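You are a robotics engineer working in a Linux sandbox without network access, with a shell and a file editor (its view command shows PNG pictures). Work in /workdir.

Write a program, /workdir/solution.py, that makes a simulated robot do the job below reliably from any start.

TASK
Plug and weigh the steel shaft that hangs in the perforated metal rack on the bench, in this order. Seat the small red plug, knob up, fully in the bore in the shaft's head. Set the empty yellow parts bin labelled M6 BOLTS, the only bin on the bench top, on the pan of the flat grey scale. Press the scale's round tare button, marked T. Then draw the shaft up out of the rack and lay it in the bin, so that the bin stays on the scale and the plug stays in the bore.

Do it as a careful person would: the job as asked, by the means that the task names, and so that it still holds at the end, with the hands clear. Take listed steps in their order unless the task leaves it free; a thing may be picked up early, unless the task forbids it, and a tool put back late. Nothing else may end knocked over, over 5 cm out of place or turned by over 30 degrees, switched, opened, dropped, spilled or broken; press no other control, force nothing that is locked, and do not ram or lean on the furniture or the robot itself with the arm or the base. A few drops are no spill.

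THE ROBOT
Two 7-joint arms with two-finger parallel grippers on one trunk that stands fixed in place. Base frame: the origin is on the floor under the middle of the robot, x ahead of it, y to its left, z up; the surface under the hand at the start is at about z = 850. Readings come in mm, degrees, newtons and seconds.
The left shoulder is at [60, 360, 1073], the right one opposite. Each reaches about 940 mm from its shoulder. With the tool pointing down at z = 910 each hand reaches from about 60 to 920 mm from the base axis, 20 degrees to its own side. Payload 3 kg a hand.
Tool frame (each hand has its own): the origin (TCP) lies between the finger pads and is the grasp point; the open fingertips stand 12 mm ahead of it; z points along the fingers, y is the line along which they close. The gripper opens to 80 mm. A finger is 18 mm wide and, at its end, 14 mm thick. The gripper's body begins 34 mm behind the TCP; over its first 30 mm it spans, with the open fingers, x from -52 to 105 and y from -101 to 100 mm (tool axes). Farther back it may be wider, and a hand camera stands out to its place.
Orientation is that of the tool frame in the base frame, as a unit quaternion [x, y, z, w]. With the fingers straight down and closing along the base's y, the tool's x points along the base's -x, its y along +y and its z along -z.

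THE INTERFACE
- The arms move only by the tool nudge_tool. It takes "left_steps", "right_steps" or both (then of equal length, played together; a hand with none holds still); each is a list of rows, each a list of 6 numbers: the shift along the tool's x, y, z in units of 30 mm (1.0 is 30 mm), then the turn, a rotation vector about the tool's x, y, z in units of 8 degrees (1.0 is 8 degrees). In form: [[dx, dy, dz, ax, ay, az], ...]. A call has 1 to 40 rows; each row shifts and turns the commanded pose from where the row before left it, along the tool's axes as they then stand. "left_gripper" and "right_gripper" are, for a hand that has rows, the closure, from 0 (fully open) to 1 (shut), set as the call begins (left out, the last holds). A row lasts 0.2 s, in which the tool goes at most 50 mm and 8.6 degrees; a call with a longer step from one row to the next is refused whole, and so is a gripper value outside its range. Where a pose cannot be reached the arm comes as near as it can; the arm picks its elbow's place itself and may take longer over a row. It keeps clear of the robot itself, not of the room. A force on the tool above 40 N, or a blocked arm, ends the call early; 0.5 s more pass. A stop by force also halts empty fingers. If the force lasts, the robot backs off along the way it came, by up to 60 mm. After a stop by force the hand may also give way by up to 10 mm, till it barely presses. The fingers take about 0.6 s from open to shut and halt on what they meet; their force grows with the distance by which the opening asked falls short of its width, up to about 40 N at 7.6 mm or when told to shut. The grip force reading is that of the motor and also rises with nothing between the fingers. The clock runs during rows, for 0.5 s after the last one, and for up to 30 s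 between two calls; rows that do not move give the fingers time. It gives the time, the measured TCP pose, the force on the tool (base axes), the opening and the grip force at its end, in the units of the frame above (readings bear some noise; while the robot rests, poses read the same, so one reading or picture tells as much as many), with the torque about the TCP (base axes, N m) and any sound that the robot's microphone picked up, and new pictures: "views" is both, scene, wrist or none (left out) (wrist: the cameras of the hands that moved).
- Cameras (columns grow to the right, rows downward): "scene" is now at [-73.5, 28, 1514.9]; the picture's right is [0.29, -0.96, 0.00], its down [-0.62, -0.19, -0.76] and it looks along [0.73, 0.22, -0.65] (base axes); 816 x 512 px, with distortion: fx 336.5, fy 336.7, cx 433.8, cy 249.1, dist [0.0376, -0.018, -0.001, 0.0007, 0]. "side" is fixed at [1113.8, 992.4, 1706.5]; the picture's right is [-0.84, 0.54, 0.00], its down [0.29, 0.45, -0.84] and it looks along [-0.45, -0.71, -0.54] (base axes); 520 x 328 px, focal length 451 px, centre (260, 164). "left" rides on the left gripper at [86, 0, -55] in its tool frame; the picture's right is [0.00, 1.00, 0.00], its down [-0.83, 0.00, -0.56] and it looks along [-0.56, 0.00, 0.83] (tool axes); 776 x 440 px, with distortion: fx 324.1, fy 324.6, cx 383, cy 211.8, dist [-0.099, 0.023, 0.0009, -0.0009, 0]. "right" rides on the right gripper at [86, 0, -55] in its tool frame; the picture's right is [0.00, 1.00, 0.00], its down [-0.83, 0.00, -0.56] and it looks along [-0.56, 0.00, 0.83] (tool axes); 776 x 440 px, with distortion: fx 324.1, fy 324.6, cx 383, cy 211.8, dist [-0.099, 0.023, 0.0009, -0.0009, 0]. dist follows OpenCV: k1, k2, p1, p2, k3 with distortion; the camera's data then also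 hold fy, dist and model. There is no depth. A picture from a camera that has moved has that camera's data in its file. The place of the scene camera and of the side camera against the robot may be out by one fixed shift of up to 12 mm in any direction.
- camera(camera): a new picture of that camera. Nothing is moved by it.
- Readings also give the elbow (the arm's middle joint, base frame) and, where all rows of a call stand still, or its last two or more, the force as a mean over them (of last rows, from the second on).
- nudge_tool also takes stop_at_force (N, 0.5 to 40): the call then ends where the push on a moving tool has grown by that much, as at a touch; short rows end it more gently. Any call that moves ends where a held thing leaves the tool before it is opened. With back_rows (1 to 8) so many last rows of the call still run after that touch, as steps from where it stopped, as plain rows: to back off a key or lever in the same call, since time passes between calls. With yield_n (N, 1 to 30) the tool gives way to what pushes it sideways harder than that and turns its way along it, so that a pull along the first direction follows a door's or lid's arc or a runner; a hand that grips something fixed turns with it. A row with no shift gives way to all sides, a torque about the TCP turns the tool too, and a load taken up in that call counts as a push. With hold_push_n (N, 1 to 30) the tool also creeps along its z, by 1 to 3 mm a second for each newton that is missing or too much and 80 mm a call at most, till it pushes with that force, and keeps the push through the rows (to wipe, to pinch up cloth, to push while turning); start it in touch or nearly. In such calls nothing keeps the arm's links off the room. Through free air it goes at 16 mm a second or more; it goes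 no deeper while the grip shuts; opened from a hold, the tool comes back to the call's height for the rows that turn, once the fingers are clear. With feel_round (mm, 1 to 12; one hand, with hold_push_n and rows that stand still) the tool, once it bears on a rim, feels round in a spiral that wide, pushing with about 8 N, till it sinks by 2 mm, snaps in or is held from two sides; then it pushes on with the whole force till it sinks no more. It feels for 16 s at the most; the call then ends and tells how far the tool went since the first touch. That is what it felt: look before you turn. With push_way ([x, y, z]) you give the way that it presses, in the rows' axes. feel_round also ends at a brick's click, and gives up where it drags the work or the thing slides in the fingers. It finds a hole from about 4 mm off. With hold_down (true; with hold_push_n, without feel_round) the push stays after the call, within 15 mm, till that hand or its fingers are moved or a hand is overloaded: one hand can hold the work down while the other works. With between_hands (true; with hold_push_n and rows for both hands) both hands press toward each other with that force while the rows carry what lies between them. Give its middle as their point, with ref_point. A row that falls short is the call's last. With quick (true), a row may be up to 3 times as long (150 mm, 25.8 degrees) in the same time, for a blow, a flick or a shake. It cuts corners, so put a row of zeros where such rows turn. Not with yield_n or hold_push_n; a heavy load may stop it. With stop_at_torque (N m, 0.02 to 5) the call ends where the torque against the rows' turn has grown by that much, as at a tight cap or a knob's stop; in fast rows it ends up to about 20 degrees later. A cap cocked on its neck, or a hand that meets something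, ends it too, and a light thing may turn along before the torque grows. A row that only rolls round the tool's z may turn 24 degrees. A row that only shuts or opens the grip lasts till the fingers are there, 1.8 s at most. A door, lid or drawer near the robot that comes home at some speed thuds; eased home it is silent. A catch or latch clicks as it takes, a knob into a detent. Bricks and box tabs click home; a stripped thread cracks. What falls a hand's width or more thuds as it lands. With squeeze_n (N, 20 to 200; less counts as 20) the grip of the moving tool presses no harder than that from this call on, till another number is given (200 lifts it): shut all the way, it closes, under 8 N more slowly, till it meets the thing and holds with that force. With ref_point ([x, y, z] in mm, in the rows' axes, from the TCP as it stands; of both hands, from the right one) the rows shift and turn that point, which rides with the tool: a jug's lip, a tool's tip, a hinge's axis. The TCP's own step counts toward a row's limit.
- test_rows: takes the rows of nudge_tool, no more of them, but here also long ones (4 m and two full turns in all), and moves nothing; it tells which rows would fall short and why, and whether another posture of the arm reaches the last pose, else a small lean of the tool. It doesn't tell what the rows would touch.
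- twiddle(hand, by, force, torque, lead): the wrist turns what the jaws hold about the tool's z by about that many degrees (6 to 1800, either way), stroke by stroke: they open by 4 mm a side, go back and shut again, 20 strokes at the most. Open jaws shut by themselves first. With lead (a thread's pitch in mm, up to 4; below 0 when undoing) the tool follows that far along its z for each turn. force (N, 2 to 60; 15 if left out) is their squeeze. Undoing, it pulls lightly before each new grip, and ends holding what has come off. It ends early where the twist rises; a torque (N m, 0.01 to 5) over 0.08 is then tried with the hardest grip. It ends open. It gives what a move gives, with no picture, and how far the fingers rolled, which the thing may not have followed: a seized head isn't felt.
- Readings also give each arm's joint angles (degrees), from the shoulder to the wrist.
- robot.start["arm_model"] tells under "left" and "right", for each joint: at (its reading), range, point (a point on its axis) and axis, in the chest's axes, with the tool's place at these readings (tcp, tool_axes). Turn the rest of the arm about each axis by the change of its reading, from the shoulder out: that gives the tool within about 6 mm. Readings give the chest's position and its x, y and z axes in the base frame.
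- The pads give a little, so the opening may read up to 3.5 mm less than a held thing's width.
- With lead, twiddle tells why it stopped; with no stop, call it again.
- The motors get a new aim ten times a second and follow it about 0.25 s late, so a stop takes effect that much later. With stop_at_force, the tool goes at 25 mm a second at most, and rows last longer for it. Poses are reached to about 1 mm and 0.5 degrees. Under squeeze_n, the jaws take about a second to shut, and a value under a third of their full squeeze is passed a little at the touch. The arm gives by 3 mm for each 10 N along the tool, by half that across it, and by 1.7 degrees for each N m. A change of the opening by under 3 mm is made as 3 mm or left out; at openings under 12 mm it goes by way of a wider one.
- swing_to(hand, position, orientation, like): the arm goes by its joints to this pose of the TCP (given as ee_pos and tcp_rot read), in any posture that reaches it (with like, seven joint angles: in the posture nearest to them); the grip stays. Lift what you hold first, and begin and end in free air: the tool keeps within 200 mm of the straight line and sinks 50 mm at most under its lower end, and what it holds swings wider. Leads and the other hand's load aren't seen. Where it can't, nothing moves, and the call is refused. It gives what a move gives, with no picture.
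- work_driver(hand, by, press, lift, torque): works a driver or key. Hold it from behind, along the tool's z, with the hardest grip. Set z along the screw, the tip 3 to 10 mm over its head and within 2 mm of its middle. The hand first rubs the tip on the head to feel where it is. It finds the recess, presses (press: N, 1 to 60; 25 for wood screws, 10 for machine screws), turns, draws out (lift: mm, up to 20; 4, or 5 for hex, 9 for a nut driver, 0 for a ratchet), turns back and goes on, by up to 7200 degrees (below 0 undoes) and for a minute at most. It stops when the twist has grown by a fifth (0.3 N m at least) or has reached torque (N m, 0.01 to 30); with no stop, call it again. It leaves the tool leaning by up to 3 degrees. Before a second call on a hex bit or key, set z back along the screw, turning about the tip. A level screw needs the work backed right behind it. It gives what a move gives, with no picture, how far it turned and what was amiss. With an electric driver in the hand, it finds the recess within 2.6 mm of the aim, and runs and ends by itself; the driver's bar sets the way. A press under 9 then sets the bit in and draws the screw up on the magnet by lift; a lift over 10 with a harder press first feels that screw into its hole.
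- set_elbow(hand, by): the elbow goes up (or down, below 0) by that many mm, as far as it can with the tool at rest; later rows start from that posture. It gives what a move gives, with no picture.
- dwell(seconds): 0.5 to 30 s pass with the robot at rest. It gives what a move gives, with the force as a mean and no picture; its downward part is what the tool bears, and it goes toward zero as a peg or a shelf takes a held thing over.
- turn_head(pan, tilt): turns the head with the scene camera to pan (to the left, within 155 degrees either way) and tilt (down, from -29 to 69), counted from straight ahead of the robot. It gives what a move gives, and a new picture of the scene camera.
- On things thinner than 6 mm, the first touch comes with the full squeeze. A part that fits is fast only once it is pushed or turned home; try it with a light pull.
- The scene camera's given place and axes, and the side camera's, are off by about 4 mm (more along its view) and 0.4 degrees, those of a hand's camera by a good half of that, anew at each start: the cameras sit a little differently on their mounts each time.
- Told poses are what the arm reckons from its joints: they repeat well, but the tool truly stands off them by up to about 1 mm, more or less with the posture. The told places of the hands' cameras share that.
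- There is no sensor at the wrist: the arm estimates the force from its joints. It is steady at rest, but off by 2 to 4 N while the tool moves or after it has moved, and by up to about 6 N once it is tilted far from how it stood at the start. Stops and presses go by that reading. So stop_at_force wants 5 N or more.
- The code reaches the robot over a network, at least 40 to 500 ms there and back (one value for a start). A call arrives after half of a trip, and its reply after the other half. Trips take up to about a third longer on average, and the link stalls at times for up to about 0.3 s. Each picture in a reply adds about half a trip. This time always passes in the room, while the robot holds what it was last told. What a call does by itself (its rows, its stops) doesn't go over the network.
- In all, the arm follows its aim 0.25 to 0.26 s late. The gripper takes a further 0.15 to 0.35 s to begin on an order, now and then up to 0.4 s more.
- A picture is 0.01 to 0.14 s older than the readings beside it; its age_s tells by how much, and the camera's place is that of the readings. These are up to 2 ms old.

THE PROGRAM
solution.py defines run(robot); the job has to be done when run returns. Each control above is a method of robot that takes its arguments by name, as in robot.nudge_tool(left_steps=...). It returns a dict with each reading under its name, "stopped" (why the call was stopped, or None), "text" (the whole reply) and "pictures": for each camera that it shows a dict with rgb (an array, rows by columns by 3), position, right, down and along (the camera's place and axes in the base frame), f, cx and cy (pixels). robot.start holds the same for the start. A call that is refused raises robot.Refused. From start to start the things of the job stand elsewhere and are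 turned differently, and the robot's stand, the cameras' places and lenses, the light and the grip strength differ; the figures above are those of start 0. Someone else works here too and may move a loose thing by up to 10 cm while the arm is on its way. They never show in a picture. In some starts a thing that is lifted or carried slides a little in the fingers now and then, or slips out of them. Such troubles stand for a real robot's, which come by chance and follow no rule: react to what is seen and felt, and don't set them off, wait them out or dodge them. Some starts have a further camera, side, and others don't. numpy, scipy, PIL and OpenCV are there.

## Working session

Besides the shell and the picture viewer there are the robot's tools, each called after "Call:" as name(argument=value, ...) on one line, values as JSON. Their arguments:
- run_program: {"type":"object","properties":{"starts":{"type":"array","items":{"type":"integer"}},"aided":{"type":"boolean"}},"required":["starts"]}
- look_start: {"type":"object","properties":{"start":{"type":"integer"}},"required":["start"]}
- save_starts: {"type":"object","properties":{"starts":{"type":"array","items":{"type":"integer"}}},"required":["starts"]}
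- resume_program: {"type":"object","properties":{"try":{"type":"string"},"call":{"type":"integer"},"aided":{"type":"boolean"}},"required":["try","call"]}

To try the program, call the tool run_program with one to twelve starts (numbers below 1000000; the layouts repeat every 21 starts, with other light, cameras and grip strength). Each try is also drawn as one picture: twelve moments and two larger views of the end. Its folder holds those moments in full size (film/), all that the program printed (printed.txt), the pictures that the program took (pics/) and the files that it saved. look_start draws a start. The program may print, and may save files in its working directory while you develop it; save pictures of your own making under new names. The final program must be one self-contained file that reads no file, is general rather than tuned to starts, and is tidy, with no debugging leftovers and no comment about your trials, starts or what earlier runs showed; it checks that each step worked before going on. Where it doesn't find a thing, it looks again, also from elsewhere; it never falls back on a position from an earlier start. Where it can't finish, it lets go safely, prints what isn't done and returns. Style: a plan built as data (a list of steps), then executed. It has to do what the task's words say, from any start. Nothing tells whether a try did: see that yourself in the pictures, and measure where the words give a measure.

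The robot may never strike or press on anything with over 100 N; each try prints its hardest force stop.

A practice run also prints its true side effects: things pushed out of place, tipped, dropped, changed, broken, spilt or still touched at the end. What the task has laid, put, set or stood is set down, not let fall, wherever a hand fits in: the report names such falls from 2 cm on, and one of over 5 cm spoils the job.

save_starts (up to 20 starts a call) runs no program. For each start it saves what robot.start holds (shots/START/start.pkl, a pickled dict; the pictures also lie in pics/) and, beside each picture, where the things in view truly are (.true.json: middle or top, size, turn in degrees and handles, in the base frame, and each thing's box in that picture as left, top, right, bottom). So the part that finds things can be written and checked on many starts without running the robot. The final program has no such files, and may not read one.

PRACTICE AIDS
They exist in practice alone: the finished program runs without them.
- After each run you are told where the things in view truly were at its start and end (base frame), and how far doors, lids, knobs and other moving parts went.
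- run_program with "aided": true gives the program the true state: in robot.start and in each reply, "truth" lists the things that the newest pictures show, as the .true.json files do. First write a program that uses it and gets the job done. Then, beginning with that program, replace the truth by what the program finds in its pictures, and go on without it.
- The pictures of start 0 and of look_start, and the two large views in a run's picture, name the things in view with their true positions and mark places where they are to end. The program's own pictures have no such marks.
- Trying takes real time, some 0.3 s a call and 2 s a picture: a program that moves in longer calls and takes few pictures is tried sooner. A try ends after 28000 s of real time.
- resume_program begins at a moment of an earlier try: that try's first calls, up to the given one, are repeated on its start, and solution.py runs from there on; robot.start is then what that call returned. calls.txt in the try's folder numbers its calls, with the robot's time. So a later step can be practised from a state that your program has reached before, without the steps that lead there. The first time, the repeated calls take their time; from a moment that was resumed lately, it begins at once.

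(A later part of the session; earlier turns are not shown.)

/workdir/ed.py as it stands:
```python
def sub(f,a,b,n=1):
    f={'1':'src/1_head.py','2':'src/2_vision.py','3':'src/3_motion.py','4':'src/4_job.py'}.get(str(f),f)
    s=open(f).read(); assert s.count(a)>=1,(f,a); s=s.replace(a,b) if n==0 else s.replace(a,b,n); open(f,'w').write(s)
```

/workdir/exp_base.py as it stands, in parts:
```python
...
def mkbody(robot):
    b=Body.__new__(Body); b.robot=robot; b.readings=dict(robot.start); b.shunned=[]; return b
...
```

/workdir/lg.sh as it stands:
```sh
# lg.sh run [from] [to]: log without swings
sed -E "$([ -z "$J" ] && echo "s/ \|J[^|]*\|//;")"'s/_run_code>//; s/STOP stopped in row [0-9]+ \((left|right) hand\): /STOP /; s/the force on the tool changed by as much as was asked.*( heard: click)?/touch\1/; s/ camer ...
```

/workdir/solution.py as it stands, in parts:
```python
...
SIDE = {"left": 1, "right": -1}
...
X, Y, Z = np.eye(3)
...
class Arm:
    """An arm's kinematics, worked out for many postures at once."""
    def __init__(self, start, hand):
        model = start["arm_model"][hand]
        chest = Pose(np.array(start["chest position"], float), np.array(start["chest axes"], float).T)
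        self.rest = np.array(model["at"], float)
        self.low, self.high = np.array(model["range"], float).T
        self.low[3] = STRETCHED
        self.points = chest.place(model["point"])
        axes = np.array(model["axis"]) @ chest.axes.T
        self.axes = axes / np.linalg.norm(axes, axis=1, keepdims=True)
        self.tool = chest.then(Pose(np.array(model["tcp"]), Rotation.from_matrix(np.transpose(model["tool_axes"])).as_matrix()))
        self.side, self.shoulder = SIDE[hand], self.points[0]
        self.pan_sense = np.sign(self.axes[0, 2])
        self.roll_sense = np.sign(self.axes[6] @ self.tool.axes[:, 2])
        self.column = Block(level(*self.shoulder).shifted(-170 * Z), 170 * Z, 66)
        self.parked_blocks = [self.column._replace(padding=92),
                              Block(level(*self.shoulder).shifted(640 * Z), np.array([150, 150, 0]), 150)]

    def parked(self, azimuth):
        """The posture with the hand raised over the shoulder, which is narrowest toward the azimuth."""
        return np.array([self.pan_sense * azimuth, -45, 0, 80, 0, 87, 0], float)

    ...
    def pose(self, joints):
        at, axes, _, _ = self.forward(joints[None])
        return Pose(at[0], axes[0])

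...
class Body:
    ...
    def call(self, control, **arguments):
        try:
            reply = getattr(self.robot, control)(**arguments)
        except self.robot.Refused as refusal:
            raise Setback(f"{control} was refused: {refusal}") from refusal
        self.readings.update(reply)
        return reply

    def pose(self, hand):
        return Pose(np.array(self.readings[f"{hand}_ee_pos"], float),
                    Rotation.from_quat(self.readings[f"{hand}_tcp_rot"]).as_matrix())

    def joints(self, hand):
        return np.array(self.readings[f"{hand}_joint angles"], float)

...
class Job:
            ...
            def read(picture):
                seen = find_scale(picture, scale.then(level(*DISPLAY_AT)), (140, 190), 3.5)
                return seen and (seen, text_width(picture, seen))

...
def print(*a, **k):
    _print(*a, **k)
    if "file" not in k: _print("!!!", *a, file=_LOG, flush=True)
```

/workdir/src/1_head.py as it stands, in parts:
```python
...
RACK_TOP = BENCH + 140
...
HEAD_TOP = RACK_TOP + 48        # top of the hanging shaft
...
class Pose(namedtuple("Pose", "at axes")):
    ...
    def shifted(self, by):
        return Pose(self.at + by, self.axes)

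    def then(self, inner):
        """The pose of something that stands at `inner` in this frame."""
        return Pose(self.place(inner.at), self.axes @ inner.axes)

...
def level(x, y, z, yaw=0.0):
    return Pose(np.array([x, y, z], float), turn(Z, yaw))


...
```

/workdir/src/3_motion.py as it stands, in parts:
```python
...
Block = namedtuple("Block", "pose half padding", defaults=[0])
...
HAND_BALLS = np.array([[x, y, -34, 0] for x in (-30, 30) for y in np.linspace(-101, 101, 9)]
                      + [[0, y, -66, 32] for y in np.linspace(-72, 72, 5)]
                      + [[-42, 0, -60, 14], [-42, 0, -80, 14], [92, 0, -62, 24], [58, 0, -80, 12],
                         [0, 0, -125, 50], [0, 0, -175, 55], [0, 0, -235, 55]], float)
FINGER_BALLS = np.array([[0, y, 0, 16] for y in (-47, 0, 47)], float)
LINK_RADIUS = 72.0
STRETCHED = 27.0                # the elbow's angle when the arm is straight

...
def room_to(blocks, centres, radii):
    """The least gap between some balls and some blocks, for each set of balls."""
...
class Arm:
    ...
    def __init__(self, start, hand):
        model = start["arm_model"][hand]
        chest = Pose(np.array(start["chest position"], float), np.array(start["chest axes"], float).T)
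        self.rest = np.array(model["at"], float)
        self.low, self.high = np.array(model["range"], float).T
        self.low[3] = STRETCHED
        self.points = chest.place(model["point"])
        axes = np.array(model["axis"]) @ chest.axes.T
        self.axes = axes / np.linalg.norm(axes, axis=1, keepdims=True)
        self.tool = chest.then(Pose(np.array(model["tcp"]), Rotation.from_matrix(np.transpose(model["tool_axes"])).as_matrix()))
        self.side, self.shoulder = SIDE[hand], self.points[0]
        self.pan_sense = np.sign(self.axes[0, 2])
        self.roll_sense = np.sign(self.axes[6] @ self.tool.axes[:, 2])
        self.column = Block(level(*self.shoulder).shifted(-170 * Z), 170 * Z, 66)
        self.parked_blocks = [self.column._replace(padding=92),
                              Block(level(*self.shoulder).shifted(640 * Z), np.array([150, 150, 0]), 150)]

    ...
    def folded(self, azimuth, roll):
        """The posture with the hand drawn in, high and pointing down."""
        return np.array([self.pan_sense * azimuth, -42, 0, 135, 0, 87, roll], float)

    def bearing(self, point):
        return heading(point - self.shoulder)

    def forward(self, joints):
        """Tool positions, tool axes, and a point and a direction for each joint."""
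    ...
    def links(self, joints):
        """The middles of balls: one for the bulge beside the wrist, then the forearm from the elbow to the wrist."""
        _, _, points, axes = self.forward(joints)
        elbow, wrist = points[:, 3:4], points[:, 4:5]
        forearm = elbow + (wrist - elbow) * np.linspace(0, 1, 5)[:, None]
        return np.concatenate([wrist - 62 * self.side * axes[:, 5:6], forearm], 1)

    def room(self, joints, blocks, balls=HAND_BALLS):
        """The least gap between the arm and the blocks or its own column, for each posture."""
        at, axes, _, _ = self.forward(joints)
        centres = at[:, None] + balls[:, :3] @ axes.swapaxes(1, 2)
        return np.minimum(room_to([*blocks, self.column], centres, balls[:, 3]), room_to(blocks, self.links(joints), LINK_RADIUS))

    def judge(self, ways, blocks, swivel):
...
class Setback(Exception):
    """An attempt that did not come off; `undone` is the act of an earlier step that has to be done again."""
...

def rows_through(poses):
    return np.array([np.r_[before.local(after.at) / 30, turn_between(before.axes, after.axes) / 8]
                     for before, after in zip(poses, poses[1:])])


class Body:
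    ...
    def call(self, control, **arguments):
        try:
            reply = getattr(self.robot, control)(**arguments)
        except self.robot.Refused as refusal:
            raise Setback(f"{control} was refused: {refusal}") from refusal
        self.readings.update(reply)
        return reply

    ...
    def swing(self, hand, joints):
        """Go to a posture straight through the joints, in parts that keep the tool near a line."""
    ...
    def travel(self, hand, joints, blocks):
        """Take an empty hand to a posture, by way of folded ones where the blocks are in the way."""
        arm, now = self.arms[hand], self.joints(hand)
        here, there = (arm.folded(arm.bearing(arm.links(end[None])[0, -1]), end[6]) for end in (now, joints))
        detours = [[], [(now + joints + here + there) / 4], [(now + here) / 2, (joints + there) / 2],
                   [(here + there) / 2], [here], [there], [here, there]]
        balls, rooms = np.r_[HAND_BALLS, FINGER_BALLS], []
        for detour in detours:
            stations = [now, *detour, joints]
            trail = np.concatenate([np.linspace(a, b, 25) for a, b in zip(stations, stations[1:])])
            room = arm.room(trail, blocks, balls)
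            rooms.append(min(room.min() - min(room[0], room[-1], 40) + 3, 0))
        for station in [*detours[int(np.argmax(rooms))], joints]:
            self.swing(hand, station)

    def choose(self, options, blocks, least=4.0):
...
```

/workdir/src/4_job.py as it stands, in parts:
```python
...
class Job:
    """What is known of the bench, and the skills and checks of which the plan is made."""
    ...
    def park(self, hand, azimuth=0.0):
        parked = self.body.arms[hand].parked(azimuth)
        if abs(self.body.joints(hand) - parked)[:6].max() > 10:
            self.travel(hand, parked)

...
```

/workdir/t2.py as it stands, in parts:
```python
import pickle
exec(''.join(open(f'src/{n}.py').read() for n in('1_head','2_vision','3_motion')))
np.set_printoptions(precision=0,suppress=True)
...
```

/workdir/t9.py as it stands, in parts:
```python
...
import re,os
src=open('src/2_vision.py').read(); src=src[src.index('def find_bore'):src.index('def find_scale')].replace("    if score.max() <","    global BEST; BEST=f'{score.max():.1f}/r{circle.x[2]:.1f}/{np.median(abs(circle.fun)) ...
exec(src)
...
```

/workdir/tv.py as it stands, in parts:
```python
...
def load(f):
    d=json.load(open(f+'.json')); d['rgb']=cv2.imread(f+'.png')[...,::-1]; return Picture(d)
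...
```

```bash
cd /workdir && sed -n 300,402p src/4_job.py; cat mk.sh; ls runs | tail -15; cat exp_base.py | head -60; cat exp1.py | head -60
```

```text
        if move.steep:
            height = max(lifted.at[2], over.at[2]) + (0 if move.goal == "bore" else 70)
            path = [Pose(np.r_[end.at[:2], height], end.axes) for end in (lifted, over)]
        else:
            front = over.shifted(self.rack.axes @ [-95, -60, 0]) if move.goal == "bore" else over
            half = between(lifted, front, length(front.at - lifted.at) / 2 + 1, 360)[0]
            path = [half.shifted(min(lifted.at[2] - half.at[2], 0) / 2 * Z), front]
        return [grip.shifted(66 * Z + 34 * away), grip.shifted(34 * away), grip, lifted, *path, over, put, put.shifted(100 * Z)]

    def upright_moves(self, hand, goal, steep):
        """The ways to take a standing plug by its knob, with their costs."""
        start, end = (self.body.arms[hand].bearing(pose.at) for pose in (self.plug, self.bore if goal == "bore" else self.scale))
        holds = [(15, 180), (30, 180), (45, 180)] + ([] if goal == "bore" else [(0, 180), (10, 0), (25, 0)])
        for (tilt, spin), pick, put in itertools.product(holds, (0, 25, -25, 50, -50, 80, -80), (0, 25, -25, 50)):
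            yield (PlugMove(knob_hold(tilt, spin), start + pick * SIDE[hand], goal, end + put * SIDE[hand], 0, steep,
                            4 * (spin == 0)),
                   abs(tilt - 28) / 8 + (abs(pick) + abs(put)) / 60 + 8 * (spin == 0))

    def righting_moves(self, _hand, goal, steep):
        """The ways to turn a lying plug onto its foot or, from its knob, onto its stem with the knob this way."""
        leans = (0, 22) if self.plug.lean < 100 else (ON_STEM,)
        for lean, tilt, spin, twist in itertools.product(leans, range(11, -56, -11), (0, 180), range(-180, 180, 45)):
            put = self.plug.yaw + twist
            yield (PlugMove(flange_hold(self.plug.lean, 0, tilt, spin), 0, goal, put, lean, steep),
                   abs(twist) / 60 + (abs(wrap(put - 180)) / 20 if lean == ON_STEM else lean / 8))

    def fetching_moves(self, _hand, goal, steep):
        """The ways to bring a lying plug into the open with its knob this way, gripped as it comes."""
        holds = [(0, 180), (35, 180), (22, 0)]
        for azimuth, (tilt, spin), put in itertools.product(range(-90, 91, 15), holds, range(0, 360, 45)):
            aside = self.rack.yaw + azimuth - self.plug.yaw
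            yield (PlugMove(flange_hold(self.plug.lean, aside, tilt, spin), 0, goal, put, self.plug.lean, steep, 4 * (spin == 0)),
                   5 * abs(math.sin(math.radians(2 * aside))) + abs(put - 180) / 20)

    def plug_route(self):
        """Into the bore if one hand can do that; else to where the next attempt can take it better."""
        if self.plug.lean < 20:
            stages = [(self.upright_moves, "bore"), (self.upright_moves, "pan")]
        else:
            stages = [(self.righting_moves, "spot"), (self.righting_moves, "pan"), (self.fetching_moves, "pan")]
        blocks = self.blocks("bin", "shaft") + self.bin_walls() if self.in_bin(self.plug.at) else self.blocks("shaft")
        for (moves, goal), steep in itertools.product(stages, (False, True)):
            options = [Option(hand, self.plug_way(move), cost, move) for hand in SIDE for move, cost in moves(hand, goal, steep)]
            route = self.body.choose([option for option in options if self.plug_has_room(option)], blocks)
            if route:
                return route
        raise Setback("no arm can take the plug")

    def plug_has_room(self, option):
        """The open fingertips land on nothing higher than the plug's floor, and a low carry keeps off the bin."""
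        grip, path = option.way[2], np.array([pose.at for pose in option.way[3:-2]])
        tips = grip.place([[x, y, 12] for x in (-11, 11) for y in (-41, -22, 22, 41)])
        trail = np.linspace(path[:-1], path[1:], 8).reshape(-1, 3) - 18 * Z
        return (all(self.floor(tip) < tip[2] for tip in tips)
                and (option.choice.steep or room_to([self.bin_block()], trail, 26) > 0))

    def sight_bore(self, route):
        """Place the bore as the hand's camera shows it from where the plug will be offered to it."""
        hand, over = route.hand, route.way[-3]
        self.begin(Route(hand, route.way[::-1], None, self.body.arms[hand].after(route.joints, route.way), 0))
        self.body.move(hand, [over], gap=OPENING)
        self.bore = find_bore(self.body.picture(hand), self.bore.at, 30) or self.bore
        self.rise(hand, 70)

    def hover_over_plug(self, route):
        """Look at the plug from just above till it is seen twice in one place, following it a little way."""
        self.begin(route)
        for _ in range(5):
            self.body.move(route.hand, [self.plug_way(route.choice)[1]], gap=PLUG_OPENING)
            known, self.plug = self.plug, self.plug_in(self.body.picture(route.hand), self.plug)
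            if self.plug is None or apart(self.plug, known) > 25:
                break
            if apart(self.plug, known) < 2.5:
                return
        raise Setback("the plug is not where it was")

    def take_plug(self, route, gaps):
        """Grip the plug where a last look shows it, and give the way from there on."""
        hand, move = route.hand, route.choice
        self.hover_over_plug(route)
        _, near, grip, *way = self.plug_way(move)
        self.body.move(hand, [near.shifted((grip.at - near.at) / 4)], within=1.2)
        if self.body.feel(hand, [grip], 8)["stopped"]:
            raise Setback("the fingers met something on their way down to the plug")
        self.grasp(hand, gaps, "plug")
        return way

    def seat_plug(self):
        self.view_plug()
        route = self.plug_route()
        hand, move = route.hand, route.choice
        gaps = KNOB_GAP if self.plug.lean < 20 else FLANGE_GAP
        if move.goal == "bore":
            self.sight_bore(route)
        *path, put, above = self.take_plug(route, gaps)
        try:
            self.carry(hand, path, gaps, "plug")
            if move.goal == "bore":
                self.insert_plug(hand, move.hold)
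            else:
                self.body.settle(hand, [put.shifted(-4 * Z)], 5)
            self.check_hold(hand, gaps, "plug")
        except Setback:
cd /workdir; cat src/[1-4]*.py > solution.py; [ "$1" = clean ] || cat dev/logger.py >> solution.py; python3 -m py_compile solution.py && wc solution.py
027_start31
027_start32
027_start33
028_start34
028_start35
028_start36
028_start37
028_start38
028_start39
028_start40
028_start41
028_start42
028_start43
028_start44
028_start45

np.set_printoptions(precision=1, suppress=True, linewidth=200)
def mkbody(robot):
    b=Body.__new__(Body); b.robot=robot; b.readings=dict(robot.start); b.shunned=[]; return b
def tr(b,name):
    for t in b.readings.get('truth') or []:
        if name in t['name']: return np.array(t.get('centre',t.get('top'))), t.get('tilt')
    return np.zeros(3),None
def show(b,H,tag):
    r=b.readings; p,pt=tr(b,'red bore plug'); s,st=tr(b,'steel shaft')
    print(tag, f"t{r['clock']:.0f}", b.pose(H).at, np.array(r[H+'_force']), 'plug-shaft', (p-s).astype(int), pt, 'shaft', s[:2].astype(int), st, (r.get('stopped') or '')[29:60])
def run(robot):
    H='left'; b=mkbody(robot)
    print(b.pose(H).at, b.joints(H), b.readings['left_elbow'], b.readings['right_elbow'], b.joints('right'))
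    A=b.pose(H).axes
    for d in (10,18,30,60):
        r=robot.test_rows(left_steps=[[*(-Z@A*d/30),0,0,0]])
        print(d, r['text'][:700])
    print({k:v for k,v in r.items() if k!='text'})
    b.follow(H,[b.pose(H).shifted(-18*Z)],5,2)
    print(b.readings['text'][:900])
```

```bash
cd /workdir && J=1 sh lg.sh 028_start36 36 60 | cut -c1-420; tail -30 runs/028_start36/calls.txt | cut -c1-500
```

```text
 37 t=59 close_up>inspect>picture 'right'}
      find_scale -> [ 369.  -577.3  868. ] yaw 0.3 (0.7s)
      text_width -> 28.5 (0.0s)
 42 t=69 close_up>inspect>picture 'left'}
        share 0.96/0.65
      find_bin -> [ 380.3 -143.9  850. ] yaw 100.0 (0.1s)
      choose(114) -> ('right', 7, 'azimuth=29 spin=180 early=1') (0.8s)
      choose(120) -> ('right', 8, 'azimuth=-76 spin=180 early=1') (0.8s)
      choose(72) -> None (0.7s)
      choose(624) -> ('right', -2, 'wall=1 spin=0 tilt=-15 goal=90/0@[ 379.  -577.3  868. ] sweep=-10 under_way=-100 higher=35') (2.8s)
  REFUSED swing_to swing_to was refused: it found no way there; nothing moved
!!! set the bin on the scale: swing_to was refused: it found no way there; nothing moved
  REFUSED swing_to swing_to was refused: it found no way there; nothing moved
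!!! set the bin on the scale: swing_to was refused: it found no way there; nothing moved
  REFUSED swing_to swing_to was refused: it found no way there; nothing moved
!!! set the bin on the scale: swing_to was refused: it found no way there; nothing moved
  REFUSED swing_to swing_to was refused: it found no way there; nothing moved
!!! set the bin on the scale: swing_to was refused: it found no way there; nothing moved
  REFUSED swing_to swing_to was refused: it found no way there; nothing moved
!!! set the bin on the scale: swing_to was refused: it found no way there; nothing moved
  REFUSED swing_to swing_to was refused: it found no way there; nothing moved
!!! set the bin on the scale: swing_to was refused: it found no way there; nothing moved
  REFUSED swing_to swing_to was refused: it found no way there; nothing moved
!!! set the bin on the scale: swing_to was refused: it found no way there; nothing moved
  REFUSED swing_to swing_to was refused: it found no way there; nothing moved
!!! set the bin on the scale: swing_to was refused: it found no way there; nothing moved
  REFUSED swing_to swing_to was refused: it found no way there; nothing moved
!!! set the bin on the scale: swing_to was refused: it found no way there; nothing moved
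  REFUSED swing_to swing_to was refused: it found no way there; nothing moved
!!! set the bin on the scale: swing_to was refused: it found no way there; nothing moved
  REFUSED swing_to swing_to was refused: it found no way there; nothing moved
!!! Not done: set the bin on the scale; press the tare button; lay the shaft in the bin
13 22.3 s camera
14 23.8 s nudge_tool
15 25.6 s swing_to
16 25.6 s test_rows
17 26.8 s nudge_tool
18 26.9 s camera
19 28.1 s nudge_tool
20 28.2 s camera
21 29.3 s nudge_tool
22 32.1 s nudge_tool
23 35.0 s nudge_tool
24 39.2 s nudge_tool
25 40.2 s nudge_tool
26 40.3 s camera
27 42.0 s nudge_tool
28 44.6 s nudge_tool
29 46.8 s nudge_tool
30 50.0 s nudge_tool
31 51.6 s nudge_tool
32 53.6 s nudge_tool
33 54.6 s nudge_tool
34 55.8 s nudge_tool
35 55.8 s camera
36 59.1 s swing_to
37 59.1 s camera
38 61.8 s swing_to
39 63.8 s swing_to
40 66.2 s swing_to
41 68.9 s swing_to
42 69.0 s camera
```

```bash
cd /workdir && cat dev/logger.py; grep -n "swing_to" runs/028_start36/log.txt | sed -n 1,30p | cut -c1-420; cat lg.sh
```

```text
# ---- dev logger
import sys, time, traceback
np.set_printoptions(precision=1, suppress=True, linewidth=220)
_LOG = open("log.txt", "w")
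_T = {}
_N = [0]
def _log(*a):
    print(*a, file=_LOG, flush=True)
def _p(p):
    if p is None: return "None"
    return f"{p.at} yaw {p.yaw:.1f}" + ("" if p.lean < 0.3 else f" lean {p.lean:.1f}")
_NAMES = {'red bore plug': 'plug', 'steel shaft': 'shaft', 'yellow parts bin': 'bin', 'kitchen scale pan': 'pan'}
def _truth(r):
    for t in r.get("truth") or []:
        n = _NAMES.get(t.get("name"))
        if n:
            v = (np.round(t.get("centre", t.get("top")), 1).tolist(), t.get("yaw"), t.get("tilt"))
            old = _T.get(n)
            if old is None or length(np.array(old[0]) - v[0]) > 0.9 or abs((old[1] or 0) - (v[1] or 0)) > 1:
                _log("          TRUE", n, *v)
                _T[n] = v
_call = Body.call
def _logged(self, control, **a):
    if not _N[0]: _truth(self.robot.start)
    _N[0] += 1
    try:
        r = _call(self, control, **a)
    except Setback as e:
        _log("  REFUSED", control, e); raise
    who = [f.name for f in traceback.extract_stack()[:-1] if f.name not in ("call", "nudge", "follow", "run", "perform", "<module>", "wrapped", "_logged", "<lambda>")][-3:]
    h = a.get("hand") or next((k[:-6] for k in a if k.endswith("_steps")), None)
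    s = f"{_N[0]:3d} t={self.readings.get('clock', 0):.0f} {'>'.join(who)}"
    if control == "test_rows":
        s += " test " + str(r.get(h + " hand would fall short", "ok"))[:230]
    elif h:
        p = self.pose(h)
        s += f" {h[0]} {p.at} F{np.array(r[h + '_force'])} g{r[h + '_finger_gap']}"
        if control == "swing_to": s += f" dJ{abs(self.joints(h) - a["like"]).max():.0f}"
        else: s += " |J" + ",".join(f"{v:.0f}" for v in self.joints(h)) + "|"
        if r["stopped"]: s += " STOP " + r["stopped"][:110]
        i = r["text"].find("heard")
        if i >= 0: s += " " + r["text"][i:i + 60].split("\n")[0]
    else:
        s += f" {control} {a}"
    _log(s); _truth(r)
    return r
Body.call = _logged
def _wrap(name):
    f = globals()[name]
    def wrapped(*a, **k):
        t = time.process_time(); r = f(*a, **k)
        _log(f"      {name} -> {_p(r) if isinstance(r, Pose) else r} ({time.process_time() - t:.1f}s)")
        return r
    globals()[name] = wrapped
for _n in [n for n in list(globals()) if n.startswith(("find_", "refit_")) or n in ("text_width", "shows_laid_plug")]:
    _wrap(_n)
_best = best_pose
def best_pose(fits, least):
    if fits: _log(f"        share {max(f.share for f in fits):.2f}/{least}")
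    return _best(fits, least)
_choose = Body.choose
def _chosen(self, options, *a, **k):
    t = time.process_time(); r = _choose(self, options, *a, **k)
    if r is None or r.choice is not None:
        _log(f"      choose({len(options)}) ->", r and (r.hand, round(r.score), " ".join(f"{k}={v:.0f}" if isinstance(v, (float, int)) else f"{k}={v.yaw:.0f}/{v.lean:.0f}@{v.at}" if isinstance(v, Pose) else f"{k}={v}" for k, v in r.choice._asdict().items())), f"({time.process_time() - t:.1f}s)")
    return r
Body.choose = _chosen
_print = print
def print(*a, **k):
    _print(*a, **k)
    if "file" not in k: _print("!!!", *a, file=_LOG, flush=True)
68:  REFUSED swing_to swing_to was refused: it found no way there; nothing moved
69:!!! set the bin on the scale: swing_to was refused: it found no way there; nothing moved
70:  REFUSED swing_to swing_to was refused: it found no way there; nothing moved
71:!!! set the bin on the scale: swing_to was refused: it found no way there; nothing moved
72:  REFUSED swing_to swing_to was refused: it found no way there; nothing moved
73:!!! set the bin on the scale: swing_to was refused: it found no way there; nothing moved
74:  REFUSED swing_to swing_to was refused: it found no way there; nothing moved
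75:!!! set the bin on the scale: swing_to was refused: it found no way there; nothing moved
76:  REFUSED swing_to swing_to was refused: it found no way there; nothing moved
77:!!! set the bin on the scale: swing_to was refused: it found no way there; nothing moved
78:  REFUSED swing_to swing_to was refused: it found no way there; nothing moved
79:!!! set the bin on the scale: swing_to was refused: it found no way there; nothing moved
80:  REFUSED swing_to swing_to was refused: it found no way there; nothing moved
81:!!! set the bin on the scale: swing_to was refused: it found no way there; nothing moved
82:  REFUSED swing_to swing_to was refused: it found no way there; nothing moved
83:!!! set the bin on the scale: swing_to was refused: it found no way there; nothing moved
84:  REFUSED swing_to swing_to was refused: it found no way there; nothing moved
85:!!! set the bin on the scale: swing_to was refused: it found no way there; nothing moved
86:  REFUSED swing_to swing_to was refused: it found no way there; nothing moved
87:!!! set the bin on the scale: swing_to was refused: it found no way there; nothing moved
88:  REFUSED swing_to swing_to was refused: it found no way there; nothing moved
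# lg.sh run [from] [to]: log without swings
sed -E "$([ -z "$J" ] && echo "s/ \|J[^|]*\|//;")"'s/_run_code>//; s/STOP stopped in row [0-9]+ \((left|right) hand\): /STOP /; s/the force on the tool changed by as much as was asked.*( heard: click)?/touch\1/; s/ camera \{.camera.: / /' runs/$1/log.txt | grep -v -E 'travel>swing .* dJ[0-9]$|swing>swing .* dJ[0-9]$' | awk -v a=${2:-0} -v b=${3:-9999} '/^ *[0-9]+ t=/{n=$1} n>=a&&n<=b' | cut -c1-170
```

```bash
cd /workdir && sed -n 55,67p runs/028_start36/log.txt | cut -c1-260; ls shots/36; cat > /tmp/mkexp.py <<'EOF'
import pickle,sys
s=pickle.load(open('/workdir/shots/36/start.pkl','rb'))
st={k:s[k] for k in ('arm_model','chest position','chest axes')}
import json
src=''.join(open(f'/workdir/src/{n}.py').read() for n in ('1_head','2_vision','3_motion','4_job'))
open('/workdir/solution.py','w').write(src+'\nST='+repr(json.loads(json.dumps(st,default=lambda o:o.tolist())))+'\n'+open('/workdir/exp_base.py').read()+open(sys.argv[1]).read())
EOF
cat > /tmp/x.py <<'EOF'
def run(robot):
    b=mkbody(robot); b.arms={h:Arm(ST,h) for h in SIDE}
    b.call('dwell',seconds=0.5)
    for h in SIDE: print(h,b.pose(h).at,b.joints(h),b.readings[h+'_elbow'])
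    arm=b.arms['left']; now=b.joints('left')
    print('range',arm.low,arm.high)
    def tryit(j,tag,like=True):
        e=arm.pose(j)
        try:
            a=dict(hand='left',position=e.at.tolist(),orientation=Rotation.from_matrix(e.axes).as_quat().tolist())
            if like: a['like']=j.tolist()
            r=b.call('swing_to',**a); print(tag,'OK',b.pose('left').at,b.joints('left')); return True
        except Setback as s:
            print(tag,j,e.at,s); return False
    goal=arm.parked(0)
    for f in (1,0.5,0.25,0.12,0.05):
        if tryit(now+(goal-now)*f,f'f{f}'): break
    print(robot.test_rows(left_steps=[[*(Z@b.pose('left').axes*1),0,0,0]]*3)['text'][:600])
EOF
python3 /tmp/mkexp.py /tmp/x.py
```

```text
      find_scale -> [ 369.  -577.3  868. ] yaw 0.3 (0.7s)
      text_width -> 28.5 (0.0s)
 38 t=62 travel>swing>swing r [ 418.2 -501.8 1369.1] F[ 0.8 -1.6  0.4] g49.6 dJ1
 39 t=64 travel>travel>swing r [ 269.4 -359.7 1682.6] F[ 0.  -2.7 -0.4] g49.6 dJ0
 40 t=66 travel>travel>swing l [ 239.8   88.4 1218.4] F[-2.5 -1.7  1. ] g80.0 dJ1
 41 t=69 travel>travel>swing l [ 392.1 -141.8 1149.7] F[ 0.3 -1.4  0.1] g80.0 dJ1
 42 t=69 close_up>inspect>picture camera {'camera': 'left'}
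        share 0.96/0.65
      find_bin -> [ 380.3 -143.9  850. ] yaw 100.0 (0.1s)
      choose(114) -> ('right', 7, 'azimuth=29 spin=180 early=1') (0.8s)
      choose(120) -> ('right', 8, 'azimuth=-76 spin=180 early=1') (0.8s)
      choose(72) -> None (0.7s)
      choose(624) -> ('right', -2, 'wall=1 spin=0 tilt=-15 goal=90/0@[ 379.  -577.3  868. ] sweep=-10 under_way=-100 higher=35') (2.8s)
pics
start.pkl
```

Call:
resume_program(try="028_start36", call=42)

```text
start 36: the program ran to its end; ended at 73 s after 3 calls; force stops 0; side effects: none; picture: runs/029_start36/film.png
truly, at the start (base frame, mm): red bore plug middle [378.0, -870.0, 867.0], turned -86.0 degrees; shaft bore at A4 top [550.0, -368.0, 999.0], turned -90.0 degrees; yellow parts bin middle [381.0, -145.0, 893.0], turned -170.0 degrees; kitchen scale pan top [373.0, -580.0, 868.0], turned -90.0 degrees; kitchen scale tare button middle [269.0, -635.0, 869.0], slid to -0.0 (shut 0.0, open 2.0); steel shaft middle [550.0, -368.0, 948.0], turned -16.0 degrees; clamp wedge bolt middle [720.0, -10.0, 1138.0], slid to 0.0 (shut 0.0, open 72.0); red sealing clamp middle [791.0, 100.0, 1232.0], turned to 100.0 degrees (shut 0.0, open 100.0)
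truly, at the end (base frame, mm): red bore plug middle [550.0, -368.0, 1039.0], turned 0.0 degrees; shaft bore at A4 top [550.0, -368.0, 999.0], turned -90.0 degrees; yellow parts bin middle [381.0, -145.0, 893.0], turned -170.0 degrees; kitchen scale pan top [373.0, -580.0, 868.0], turned -90.0 degrees; kitchen scale tare button middle [269.0, -635.0, 869.0], slid to -0.0 (shut 0.0, open 2.0); steel shaft middle [550.0, -368.0, 948.0], turned -16.0 degrees
truly, parts that move: kitchen scale tare button slides from 0 (shut) to 2 (open) mm: -0 at the start, -0 to -0 on the way, -0 at the end; clamp wedge bolt slides from 0 (shut) to 72 (open) mm: 0 at the start, 0 to 0 on the way, 0 at the end; red sealing clamp turns from 0 (shut) to 100 (open) degrees: 100 at the start, 100 to 100 on the way, 100 at the end; right bench drawer slides from 0 (shut) to 340 (open) mm: 0 at the start, 0 to 0 on the way, 0 at the end; leak tester start button slides from 0 (shut) to 4 (open) mm: -0 at the start, -0 to -0 on the way, -0 at the end; leak tester power switch turns from 0 (shut) to 90 (open) degrees: 0 at the start, 0 to 0 on the way, 0 at the end
left [ 392.  -141.6 1149.9] [ 55.5  26.7   1.3  67.2  -0.4 109.9   0.5] [180.0, 181.0, 1317.8]
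right [ 269.8 -360.4 1681.7] [  0.  -44.8  -0.1  79.8   0.   87.3  -0.2] [-104.1, -360.2, 1355.1]
range [-164.  -99. -164.   27. -164.  -33. -209.] [164.  99. 164. 174. 164. 179. 119.]
f1 OK [ 269.3  360.3 1682.2] [  0.4 -44.9  -0.1  79.7  -0.1  87.2  -0.2]
left hand would fall short: row 3 (row 3: the arm is stretched; short by 14.0 mm and 0.0 degrees; no clear posture reaches the last pose from here; it does with the tool turned by [11.0, -21.0, 18.0] degrees about the base axes)
```

```bash
cd /workdir && sed -n 1,54p runs/028_start36/log.txt | grep -E "find_|choose" | cut -c1-200; cat > /tmp/x.py <<'EOF'
def run(robot):
    b=mkbody(robot); b.arms={h:Arm(ST,h) for h in SIDE}
    b.call('dwell',seconds=0.5)
    job=Job.__new__(Job); job.body=b
    job.bore=level(550,-368,HEAD_TOP); job.scale=level(369,-577.3,868,0.3); job.bin=level(380.3,-143.9,850,100)
    job.rack=level(*RACKXY,RACK_TOP,0)
    oc=b.call
    def call(c,**a):
        print(c,{k:np.round(v,1).tolist() if k!='hand' else v for k,v in a.items()})
        return oc(c,**a)
    b.call=call
    try: job.park('left',0)
    except Setback as s: print(s)
EOF
grep find_rack runs/028_start36/log.txt
```

```text
      find_rack -> [ 695. -333.  990.] yaw 0.0 (0.3s)
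      find_scale -> [ 383.2 -583.   868. ] yaw 1.4 (1.6s)
      find_bin -> [ 394.3 -145.4  850. ] yaw 99.7 (0.1s)
      find_bore -> [ 546.1 -367.3 1038. ] yaw 0.0 (0.1s)
      find_scale -> [ 369.  -577.3  868. ] yaw 0.3 (0.6s)
      find_loose_plug -> [ 377.5 -866.4  850. ] yaw -0.0 (0.1s)
      choose(168) -> ('right', 13, 'hold=-180/165@[ 0.   0.  34.9] pick=-138 goal=bore put=-51 lean=0 steep=0 slant=0') (0.5s)
      find_bore -> [ 551.8 -371.9 1038. ] yaw 0.0 (0.0s)
      find_loose_plug -> [ 376.7 -869.7  850. ] yaw 0.0 (0.1s)
      find_loose_plug -> [ 376.8 -869.7  850. ] yaw -0.1 (0.1s)
      find_held_plug -> [ 551.1 -373.2 1080.2] yaw -50.8 lean 2.2 (0.1s)
      find_seated_plug -> [ 550.5 -370.8 1021.5] yaw 0.0 (0.1s)
      find_rack -> [ 695. -333.  990.] yaw 0.0 (0.3s)
```

```bash
cd /workdir && sed -i 's/RACKXY/(671,-327)/' /tmp/x.py && python3 /tmp/mkexp.py /tmp/x.py
```

```text
(no output)
```

Call:
resume_program(try="028_start36", call=42)

```text
start 36: the program ran to its end; ended at 70 s after 2 calls; force stops 0; side effects: none; picture: runs/030_start36/film.png
truly, at the start (base frame, mm): red bore plug middle [378.0, -870.0, 867.0], turned -86.0 degrees; shaft bore at A4 top [550.0, -368.0, 999.0], turned -90.0 degrees; yellow parts bin middle [381.0, -145.0, 893.0], turned -170.0 degrees; kitchen scale pan top [373.0, -580.0, 868.0], turned -90.0 degrees; kitchen scale tare button middle [269.0, -635.0, 869.0], slid to -0.0 (shut 0.0, open 2.0); steel shaft middle [550.0, -368.0, 948.0], turned -16.0 degrees; clamp wedge bolt middle [720.0, -10.0, 1138.0], slid to 0.0 (shut 0.0, open 72.0); red sealing clamp middle [791.0, 100.0, 1232.0], turned to 100.0 degrees (shut 0.0, open 100.0)
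truly, at the end (base frame, mm): red bore plug middle [550.0, -368.0, 1039.0], turned 0.0 degrees; shaft bore at A4 top [550.0, -368.0, 999.0], turned -90.0 degrees; yellow parts bin middle [381.0, -145.0, 893.0], turned -170.0 degrees; kitchen scale pan top [373.0, -580.0, 868.0], turned -90.0 degrees; kitchen scale tare button middle [269.0, -635.0, 869.0], slid to -0.0 (shut 0.0, open 2.0); steel shaft middle [550.0, -368.0, 948.0], turned -16.0 degrees; clamp wedge bolt middle [720.0, -10.0, 1138.0], slid to 0.0 (shut 0.0, open 72.0); leak tester start button middle [510.0, 128.0, 886.0], slid to -0.0 (shut 0.0, open 4.0); leak tester power switch middle [507.0, 177.0, 879.0], turned to 0.0 degrees (shut 0.0, open 90.0)
truly, parts that move: kitchen scale tare button slides from 0 (shut) to 2 (open) mm: -0 at the start, -0 to -0 on the way, -0 at the end; clamp wedge bolt slides from 0 (shut) to 72 (open) mm: 0 at the start, 0 to 0 on the way, 0 at the end; red sealing clamp turns from 0 (shut) to 100 (open) degrees: 100 at the start, 100 to 100 on the way, 100 at the end; leak tester start button slides from 0 (shut) to 4 (open) mm: -0 at the start, -0 to -0 on the way, -0 at the end; leak tester power switch turns from 0 (shut) to 90 (open) degrees: 0 at the start, 0 to 0 on the way, 0 at the end
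swing_to {'hand': 'left', 'position': [-93.5, 72.7, 1218.5], 'like': [118.1, -42.0, 0.0, 135.0, 0.0, 87.0, 0.2], 'orientation': [0.9, 0.5, 0.0, 0.0]}
swing_to was refused: it found no way there; nothing moved
```

```bash
cd /workdir && ls shots/0/pics start0/pics; python3 -c "
from PIL import Image
im=Image.open('start0/pics/000_side.png'); im.resize((im.width*2,im.height*2)).save('/tmp/s.png')"
```

```text
shots/0/pics:
000_left.json
000_left.png
000_left.true.json
000_right.json
000_right.png
000_right.true.json
000_scene.json
000_scene.png
000_scene.true.json
000_side.json
000_side.png
000_side.true.json

start0/pics:
000_left.json
000_left.png
000_right.json
000_right.png
000_scene.json
000_scene.png
000_side.json
000_side.png
```

View /workdir/runs/028_start36/film.png

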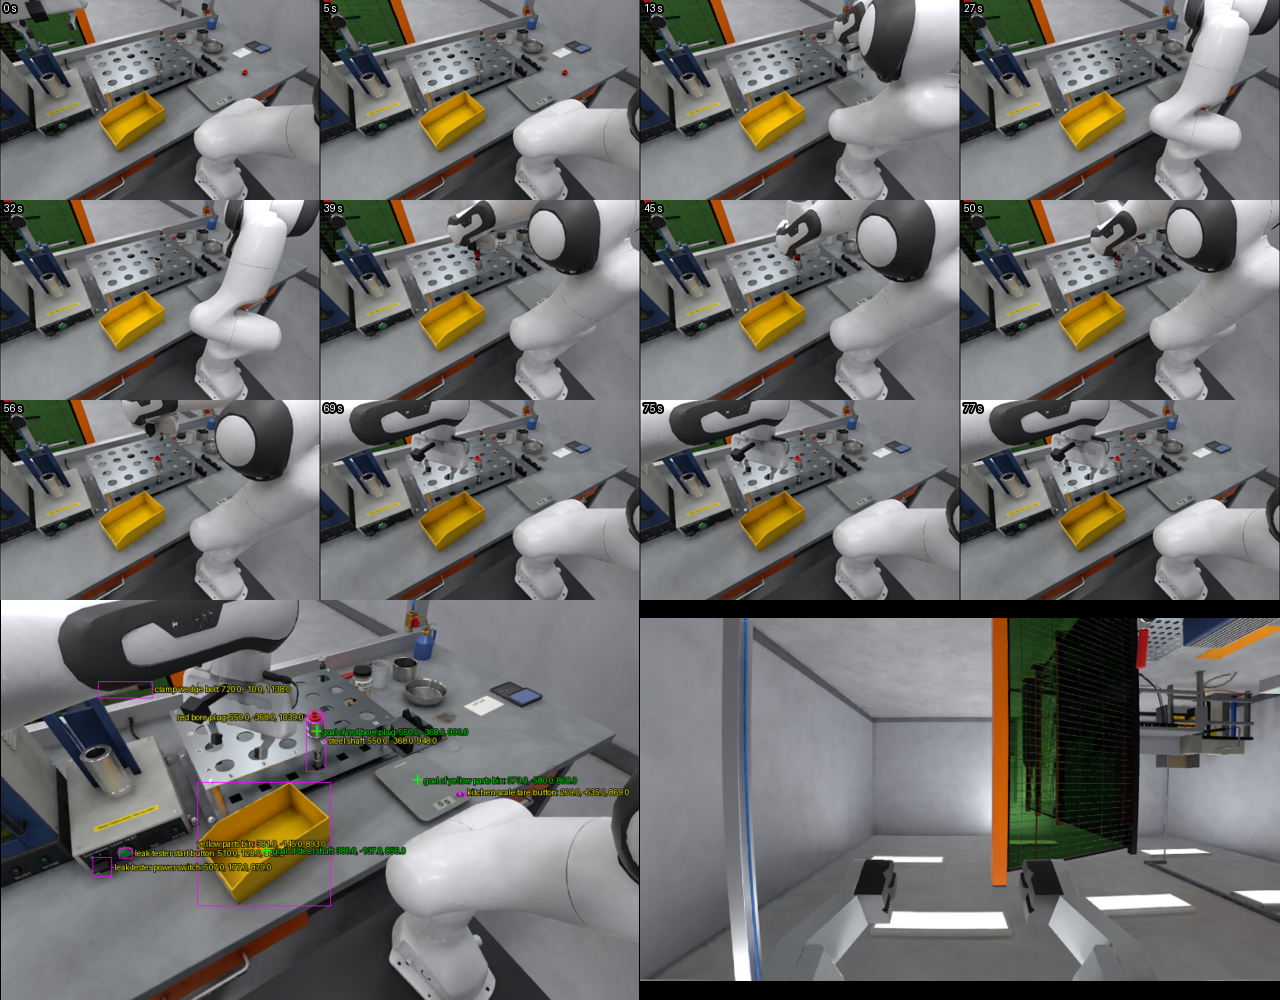

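```bash
cd /workdir && cat ed.py && cat > /tmp/e.py <<'EOF'
from ed import sub
sub(3,'''        self.column = Block(level(*self.shoulder).shifted(-170 * Z), 170 * Z, 66)
''','''        self.column = Block(level(*self.shoulder).shifted(-170 * Z), 170 * Z, 66)
        self.mast = Block(chest.then(level(*MAST_AT)), 450 * Z, 110)
''')
sub(3,'''STRETCHED = 27.0 ''','''MAST_AT = (-165, 0, 50)         # what carries the head, in the chest's frame
STRETCHED = 27.0 ''')
sub(3,'''        """The least gap between the arm and the blocks or its own column, for each posture."""
        at, axes, _, _ = self.forward(joints)
        centres = at[:, None] + balls[:, :3] @ axes.swapaxes(1, 2)
        return np.minimum(room_to([*blocks, self.column], centres, balls[:, 3]), room_to(blocks, self.links(joints), LINK_RADIUS))
''','''        """The least gap between the arm and the blocks, its own column or the mast, for each posture."""
        at, axes, _, _ = self.forward(joints)
        centres = at[:, None] + balls[:, :3] @ axes.swapaxes(1, 2)
        return np.minimum(room_to([*blocks, self.column, self.mast], centres, balls[:, 3]),
                          room_to(blocks, self.links(joints), LINK_RADIUS))

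    def drawn_in(self, joints):
        """The folded posture that faces the same way as this one."""
        return self.folded(self.bearing((self.links(joints[None])[0, -1] + self.pose(joints).at) / 2), joints[6])

    def detours(self, first, last, blocks):
        """The clearest ways from one posture to another, as lists of postures, the shortest first."""
        here, there = self.drawn_in(first), self.drawn_in(last)
        detours = [[], [(first + last + here + there) / 4], [(first + here) / 2, (last + there) / 2],
                   [(here + there) / 2], [here], [there], [here, there], [here, self.folded(0, 0), there]]
        lacks = []
        for detour in detours:
            stations = [first, *detour, last]
            trail = np.concatenate([np.linspace(a, b, 25) for a, b in zip(stations, stations[1:])])
            room = self.room(trail, blocks, np.r_[HAND_BALLS, FINGER_BALLS])
            lacks.append(max(min(room[0], room[-1], 40) - 3 - room.min(), 0))
        return [[*detours[k], last] for k in np.argsort(lacks, kind="stable") if lacks[k] < min(lacks) + 15]
''')
sub(3,'''        """Take an empty hand to a posture, by way of folded ones where the blocks are in the way."""
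        arm, now = self.arms[hand], self.joints(hand)
        here, there = (arm.folded(arm.bearing(arm.links(end[None])[0, -1]), end[6]) for end in (now, joints))
        detours = [[], [(now + joints + here + there) / 4], [(now + here) / 2, (joints + there) / 2],
                   [(here + there) / 2], [here], [there], [here, there]]
        balls, rooms = np.r_[HAND_BALLS, FINGER_BALLS], []
        for detour in detours:
            stations = [now, *detour, joints]
            trail = np.concatenate([np.linspace(a, b, 25) for a, b in zip(stations, stations[1:])])
            room = arm.room(trail, blocks, balls)
            rooms.append(min(room.min() - min(room[0], room[-1], 40) + 3, 0))
        for station in [*detours[int(np.argmax(rooms))], joints]:
            self.swing(hand, station)
''','''        """Take an empty hand to a posture round the blocks, by another way where the robot refuses one."""
        for rank in range(6):
            detours = self.arms[hand].detours(self.joints(hand), joints, blocks)
            with suppress(Refusal):
                for station in detours[rank % len(detours)]:
                    self.swing(hand, station)
                return
        raise Setback(f"the {hand} arm finds no way to its next posture")
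''')
sub(3,'''def rows_through(poses):''','''class Refusal(Setback):
    """A call that the robot would not carry out."""


def rows_through(poses):''')
sub(3,'raise Setback(f"{control} was refused','raise Refusal(f"{control} was refused')
EOF
python3 /tmp/e.py 2>&1 || (cp /tmp/e.py ./_e.py && python3 _e.py; rm _e.py); sh mk.sh
```

```text
def sub(f,a,b,n=1):
    f={'1':'src/1_head.py','2':'src/2_vision.py','3':'src/3_motion.py','4':'src/4_job.py'}.get(str(f),f)
    s=open(f).read(); assert s.count(a)>=1,(f,a); s=s.replace(a,b) if n==0 else s.replace(a,b,n); open(f,'w').write(s)
 1554  9286 77563 solution.py
```

```bash
cd /workdir && grep -c "class Refusal" solution.py; grep -n "MAST_AT" solution.py; cat tp.py | head -50
```

```text
1
508:MAST_AT = (-165, 0, 50)         # what carries the head, in the chest's frame
544:        self.mast = Block(chest.then(level(*MAST_AT)), 450 * Z, 110)
# offline planner test with true places
import json,pickle,glob,time,sys
exec(''.join(open(f).read() for f in sorted(glob.glob('src/[1234]*.py'))))
np.set_printoptions(precision=1,suppress=True,linewidth=200)
def truth(i):
    T={}
    for f in glob.glob(f'shots/{i}/pics/*.true.json'):
        for t in json.load(open(f))['things']: T[t['name']]=t
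    return T
class Fake:
    def __init__(s,i): s.start=pickle.load(open(f'shots/{i}/start.pkl','rb'))
def job(i):
    T=truth(i); j=Job(Fake(i)); sh=np.array(T['steel shaft']['centre'])
    j.rack=level(sh[0]+125,sh[1]+40,RACK_TOP); j.bore=level(*sh[:2],HEAD_TOP); j.scale=level(*T['kitchen scale pan']['top'])
    b=T['yellow parts bin']; j.bin=level(*b['centre'][:2],BENCH,b['yaw']-90); j.plug=level(*T['red bore plug']['centre'][:2],BENCH)
    for h,a in j.body.arms.items(): j.body.readings[h+'_joint angles']=a.parked(0)
    return j
def show(r):
    if r is None: return 'NONE'
    return r.hand[0]+' %.0f '%r.score+' '.join(f'{k}={v:.0f}' if isinstance(v,(float,int)) else f'{k}={v.yaw:.0f}/{v.lean:.0f}@{v.at[2]:.0f}' if isinstance(v,Pose) else f'{k}={v}' for k,v in (r.choice._asdict().items() if r.choice else []))
def tryit(f):
    try: return f()
    except Setback as e: return None
if __name__=='__main__':
  for i in map(int,sys.argv[1:]) if sys.argv[1:] else range(21):
    j=job(i); t=time.time(); r=tryit(j.plug_route); print(i,j.bore.at[:2],'PLUG',show(r),'%.1fs'%(time.time()-t))
    if r and r.choice.goal=='pan': j.plug=j.scale; print('      then',show(tryit(j.plug_route)))
    print('    LAY',[show(j.shaft_route(j.scale.then(level(*BIN_AT,lip)))) for lip in (90,-90)])
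    for k in range(3):
        t=time.time(); r=tryit(j.bin_route); print('    BIN %.0f'%j.bin.yaw,show(r),'%.1fs'%(time.time()-t))
        if r is None: break
        j.bin=r.choice.goal
        if j.bin.at[2]>860: break
    aims = [(pointing(j.scale.yaw + aside, tilt, spin), abs(aside) / 5 + abs(tilt - 30) / 10) for aside, tilt, spin in itertools.product((0, 8, -8), (22, 28, 35, 45), (0, 180))]
    print('    TARE',show(j.body.choose([Option(hand, j.tare_way(axes), cost, None) for hand in SIDE for axes, cost in aims], j.blocks("scale"))))
```

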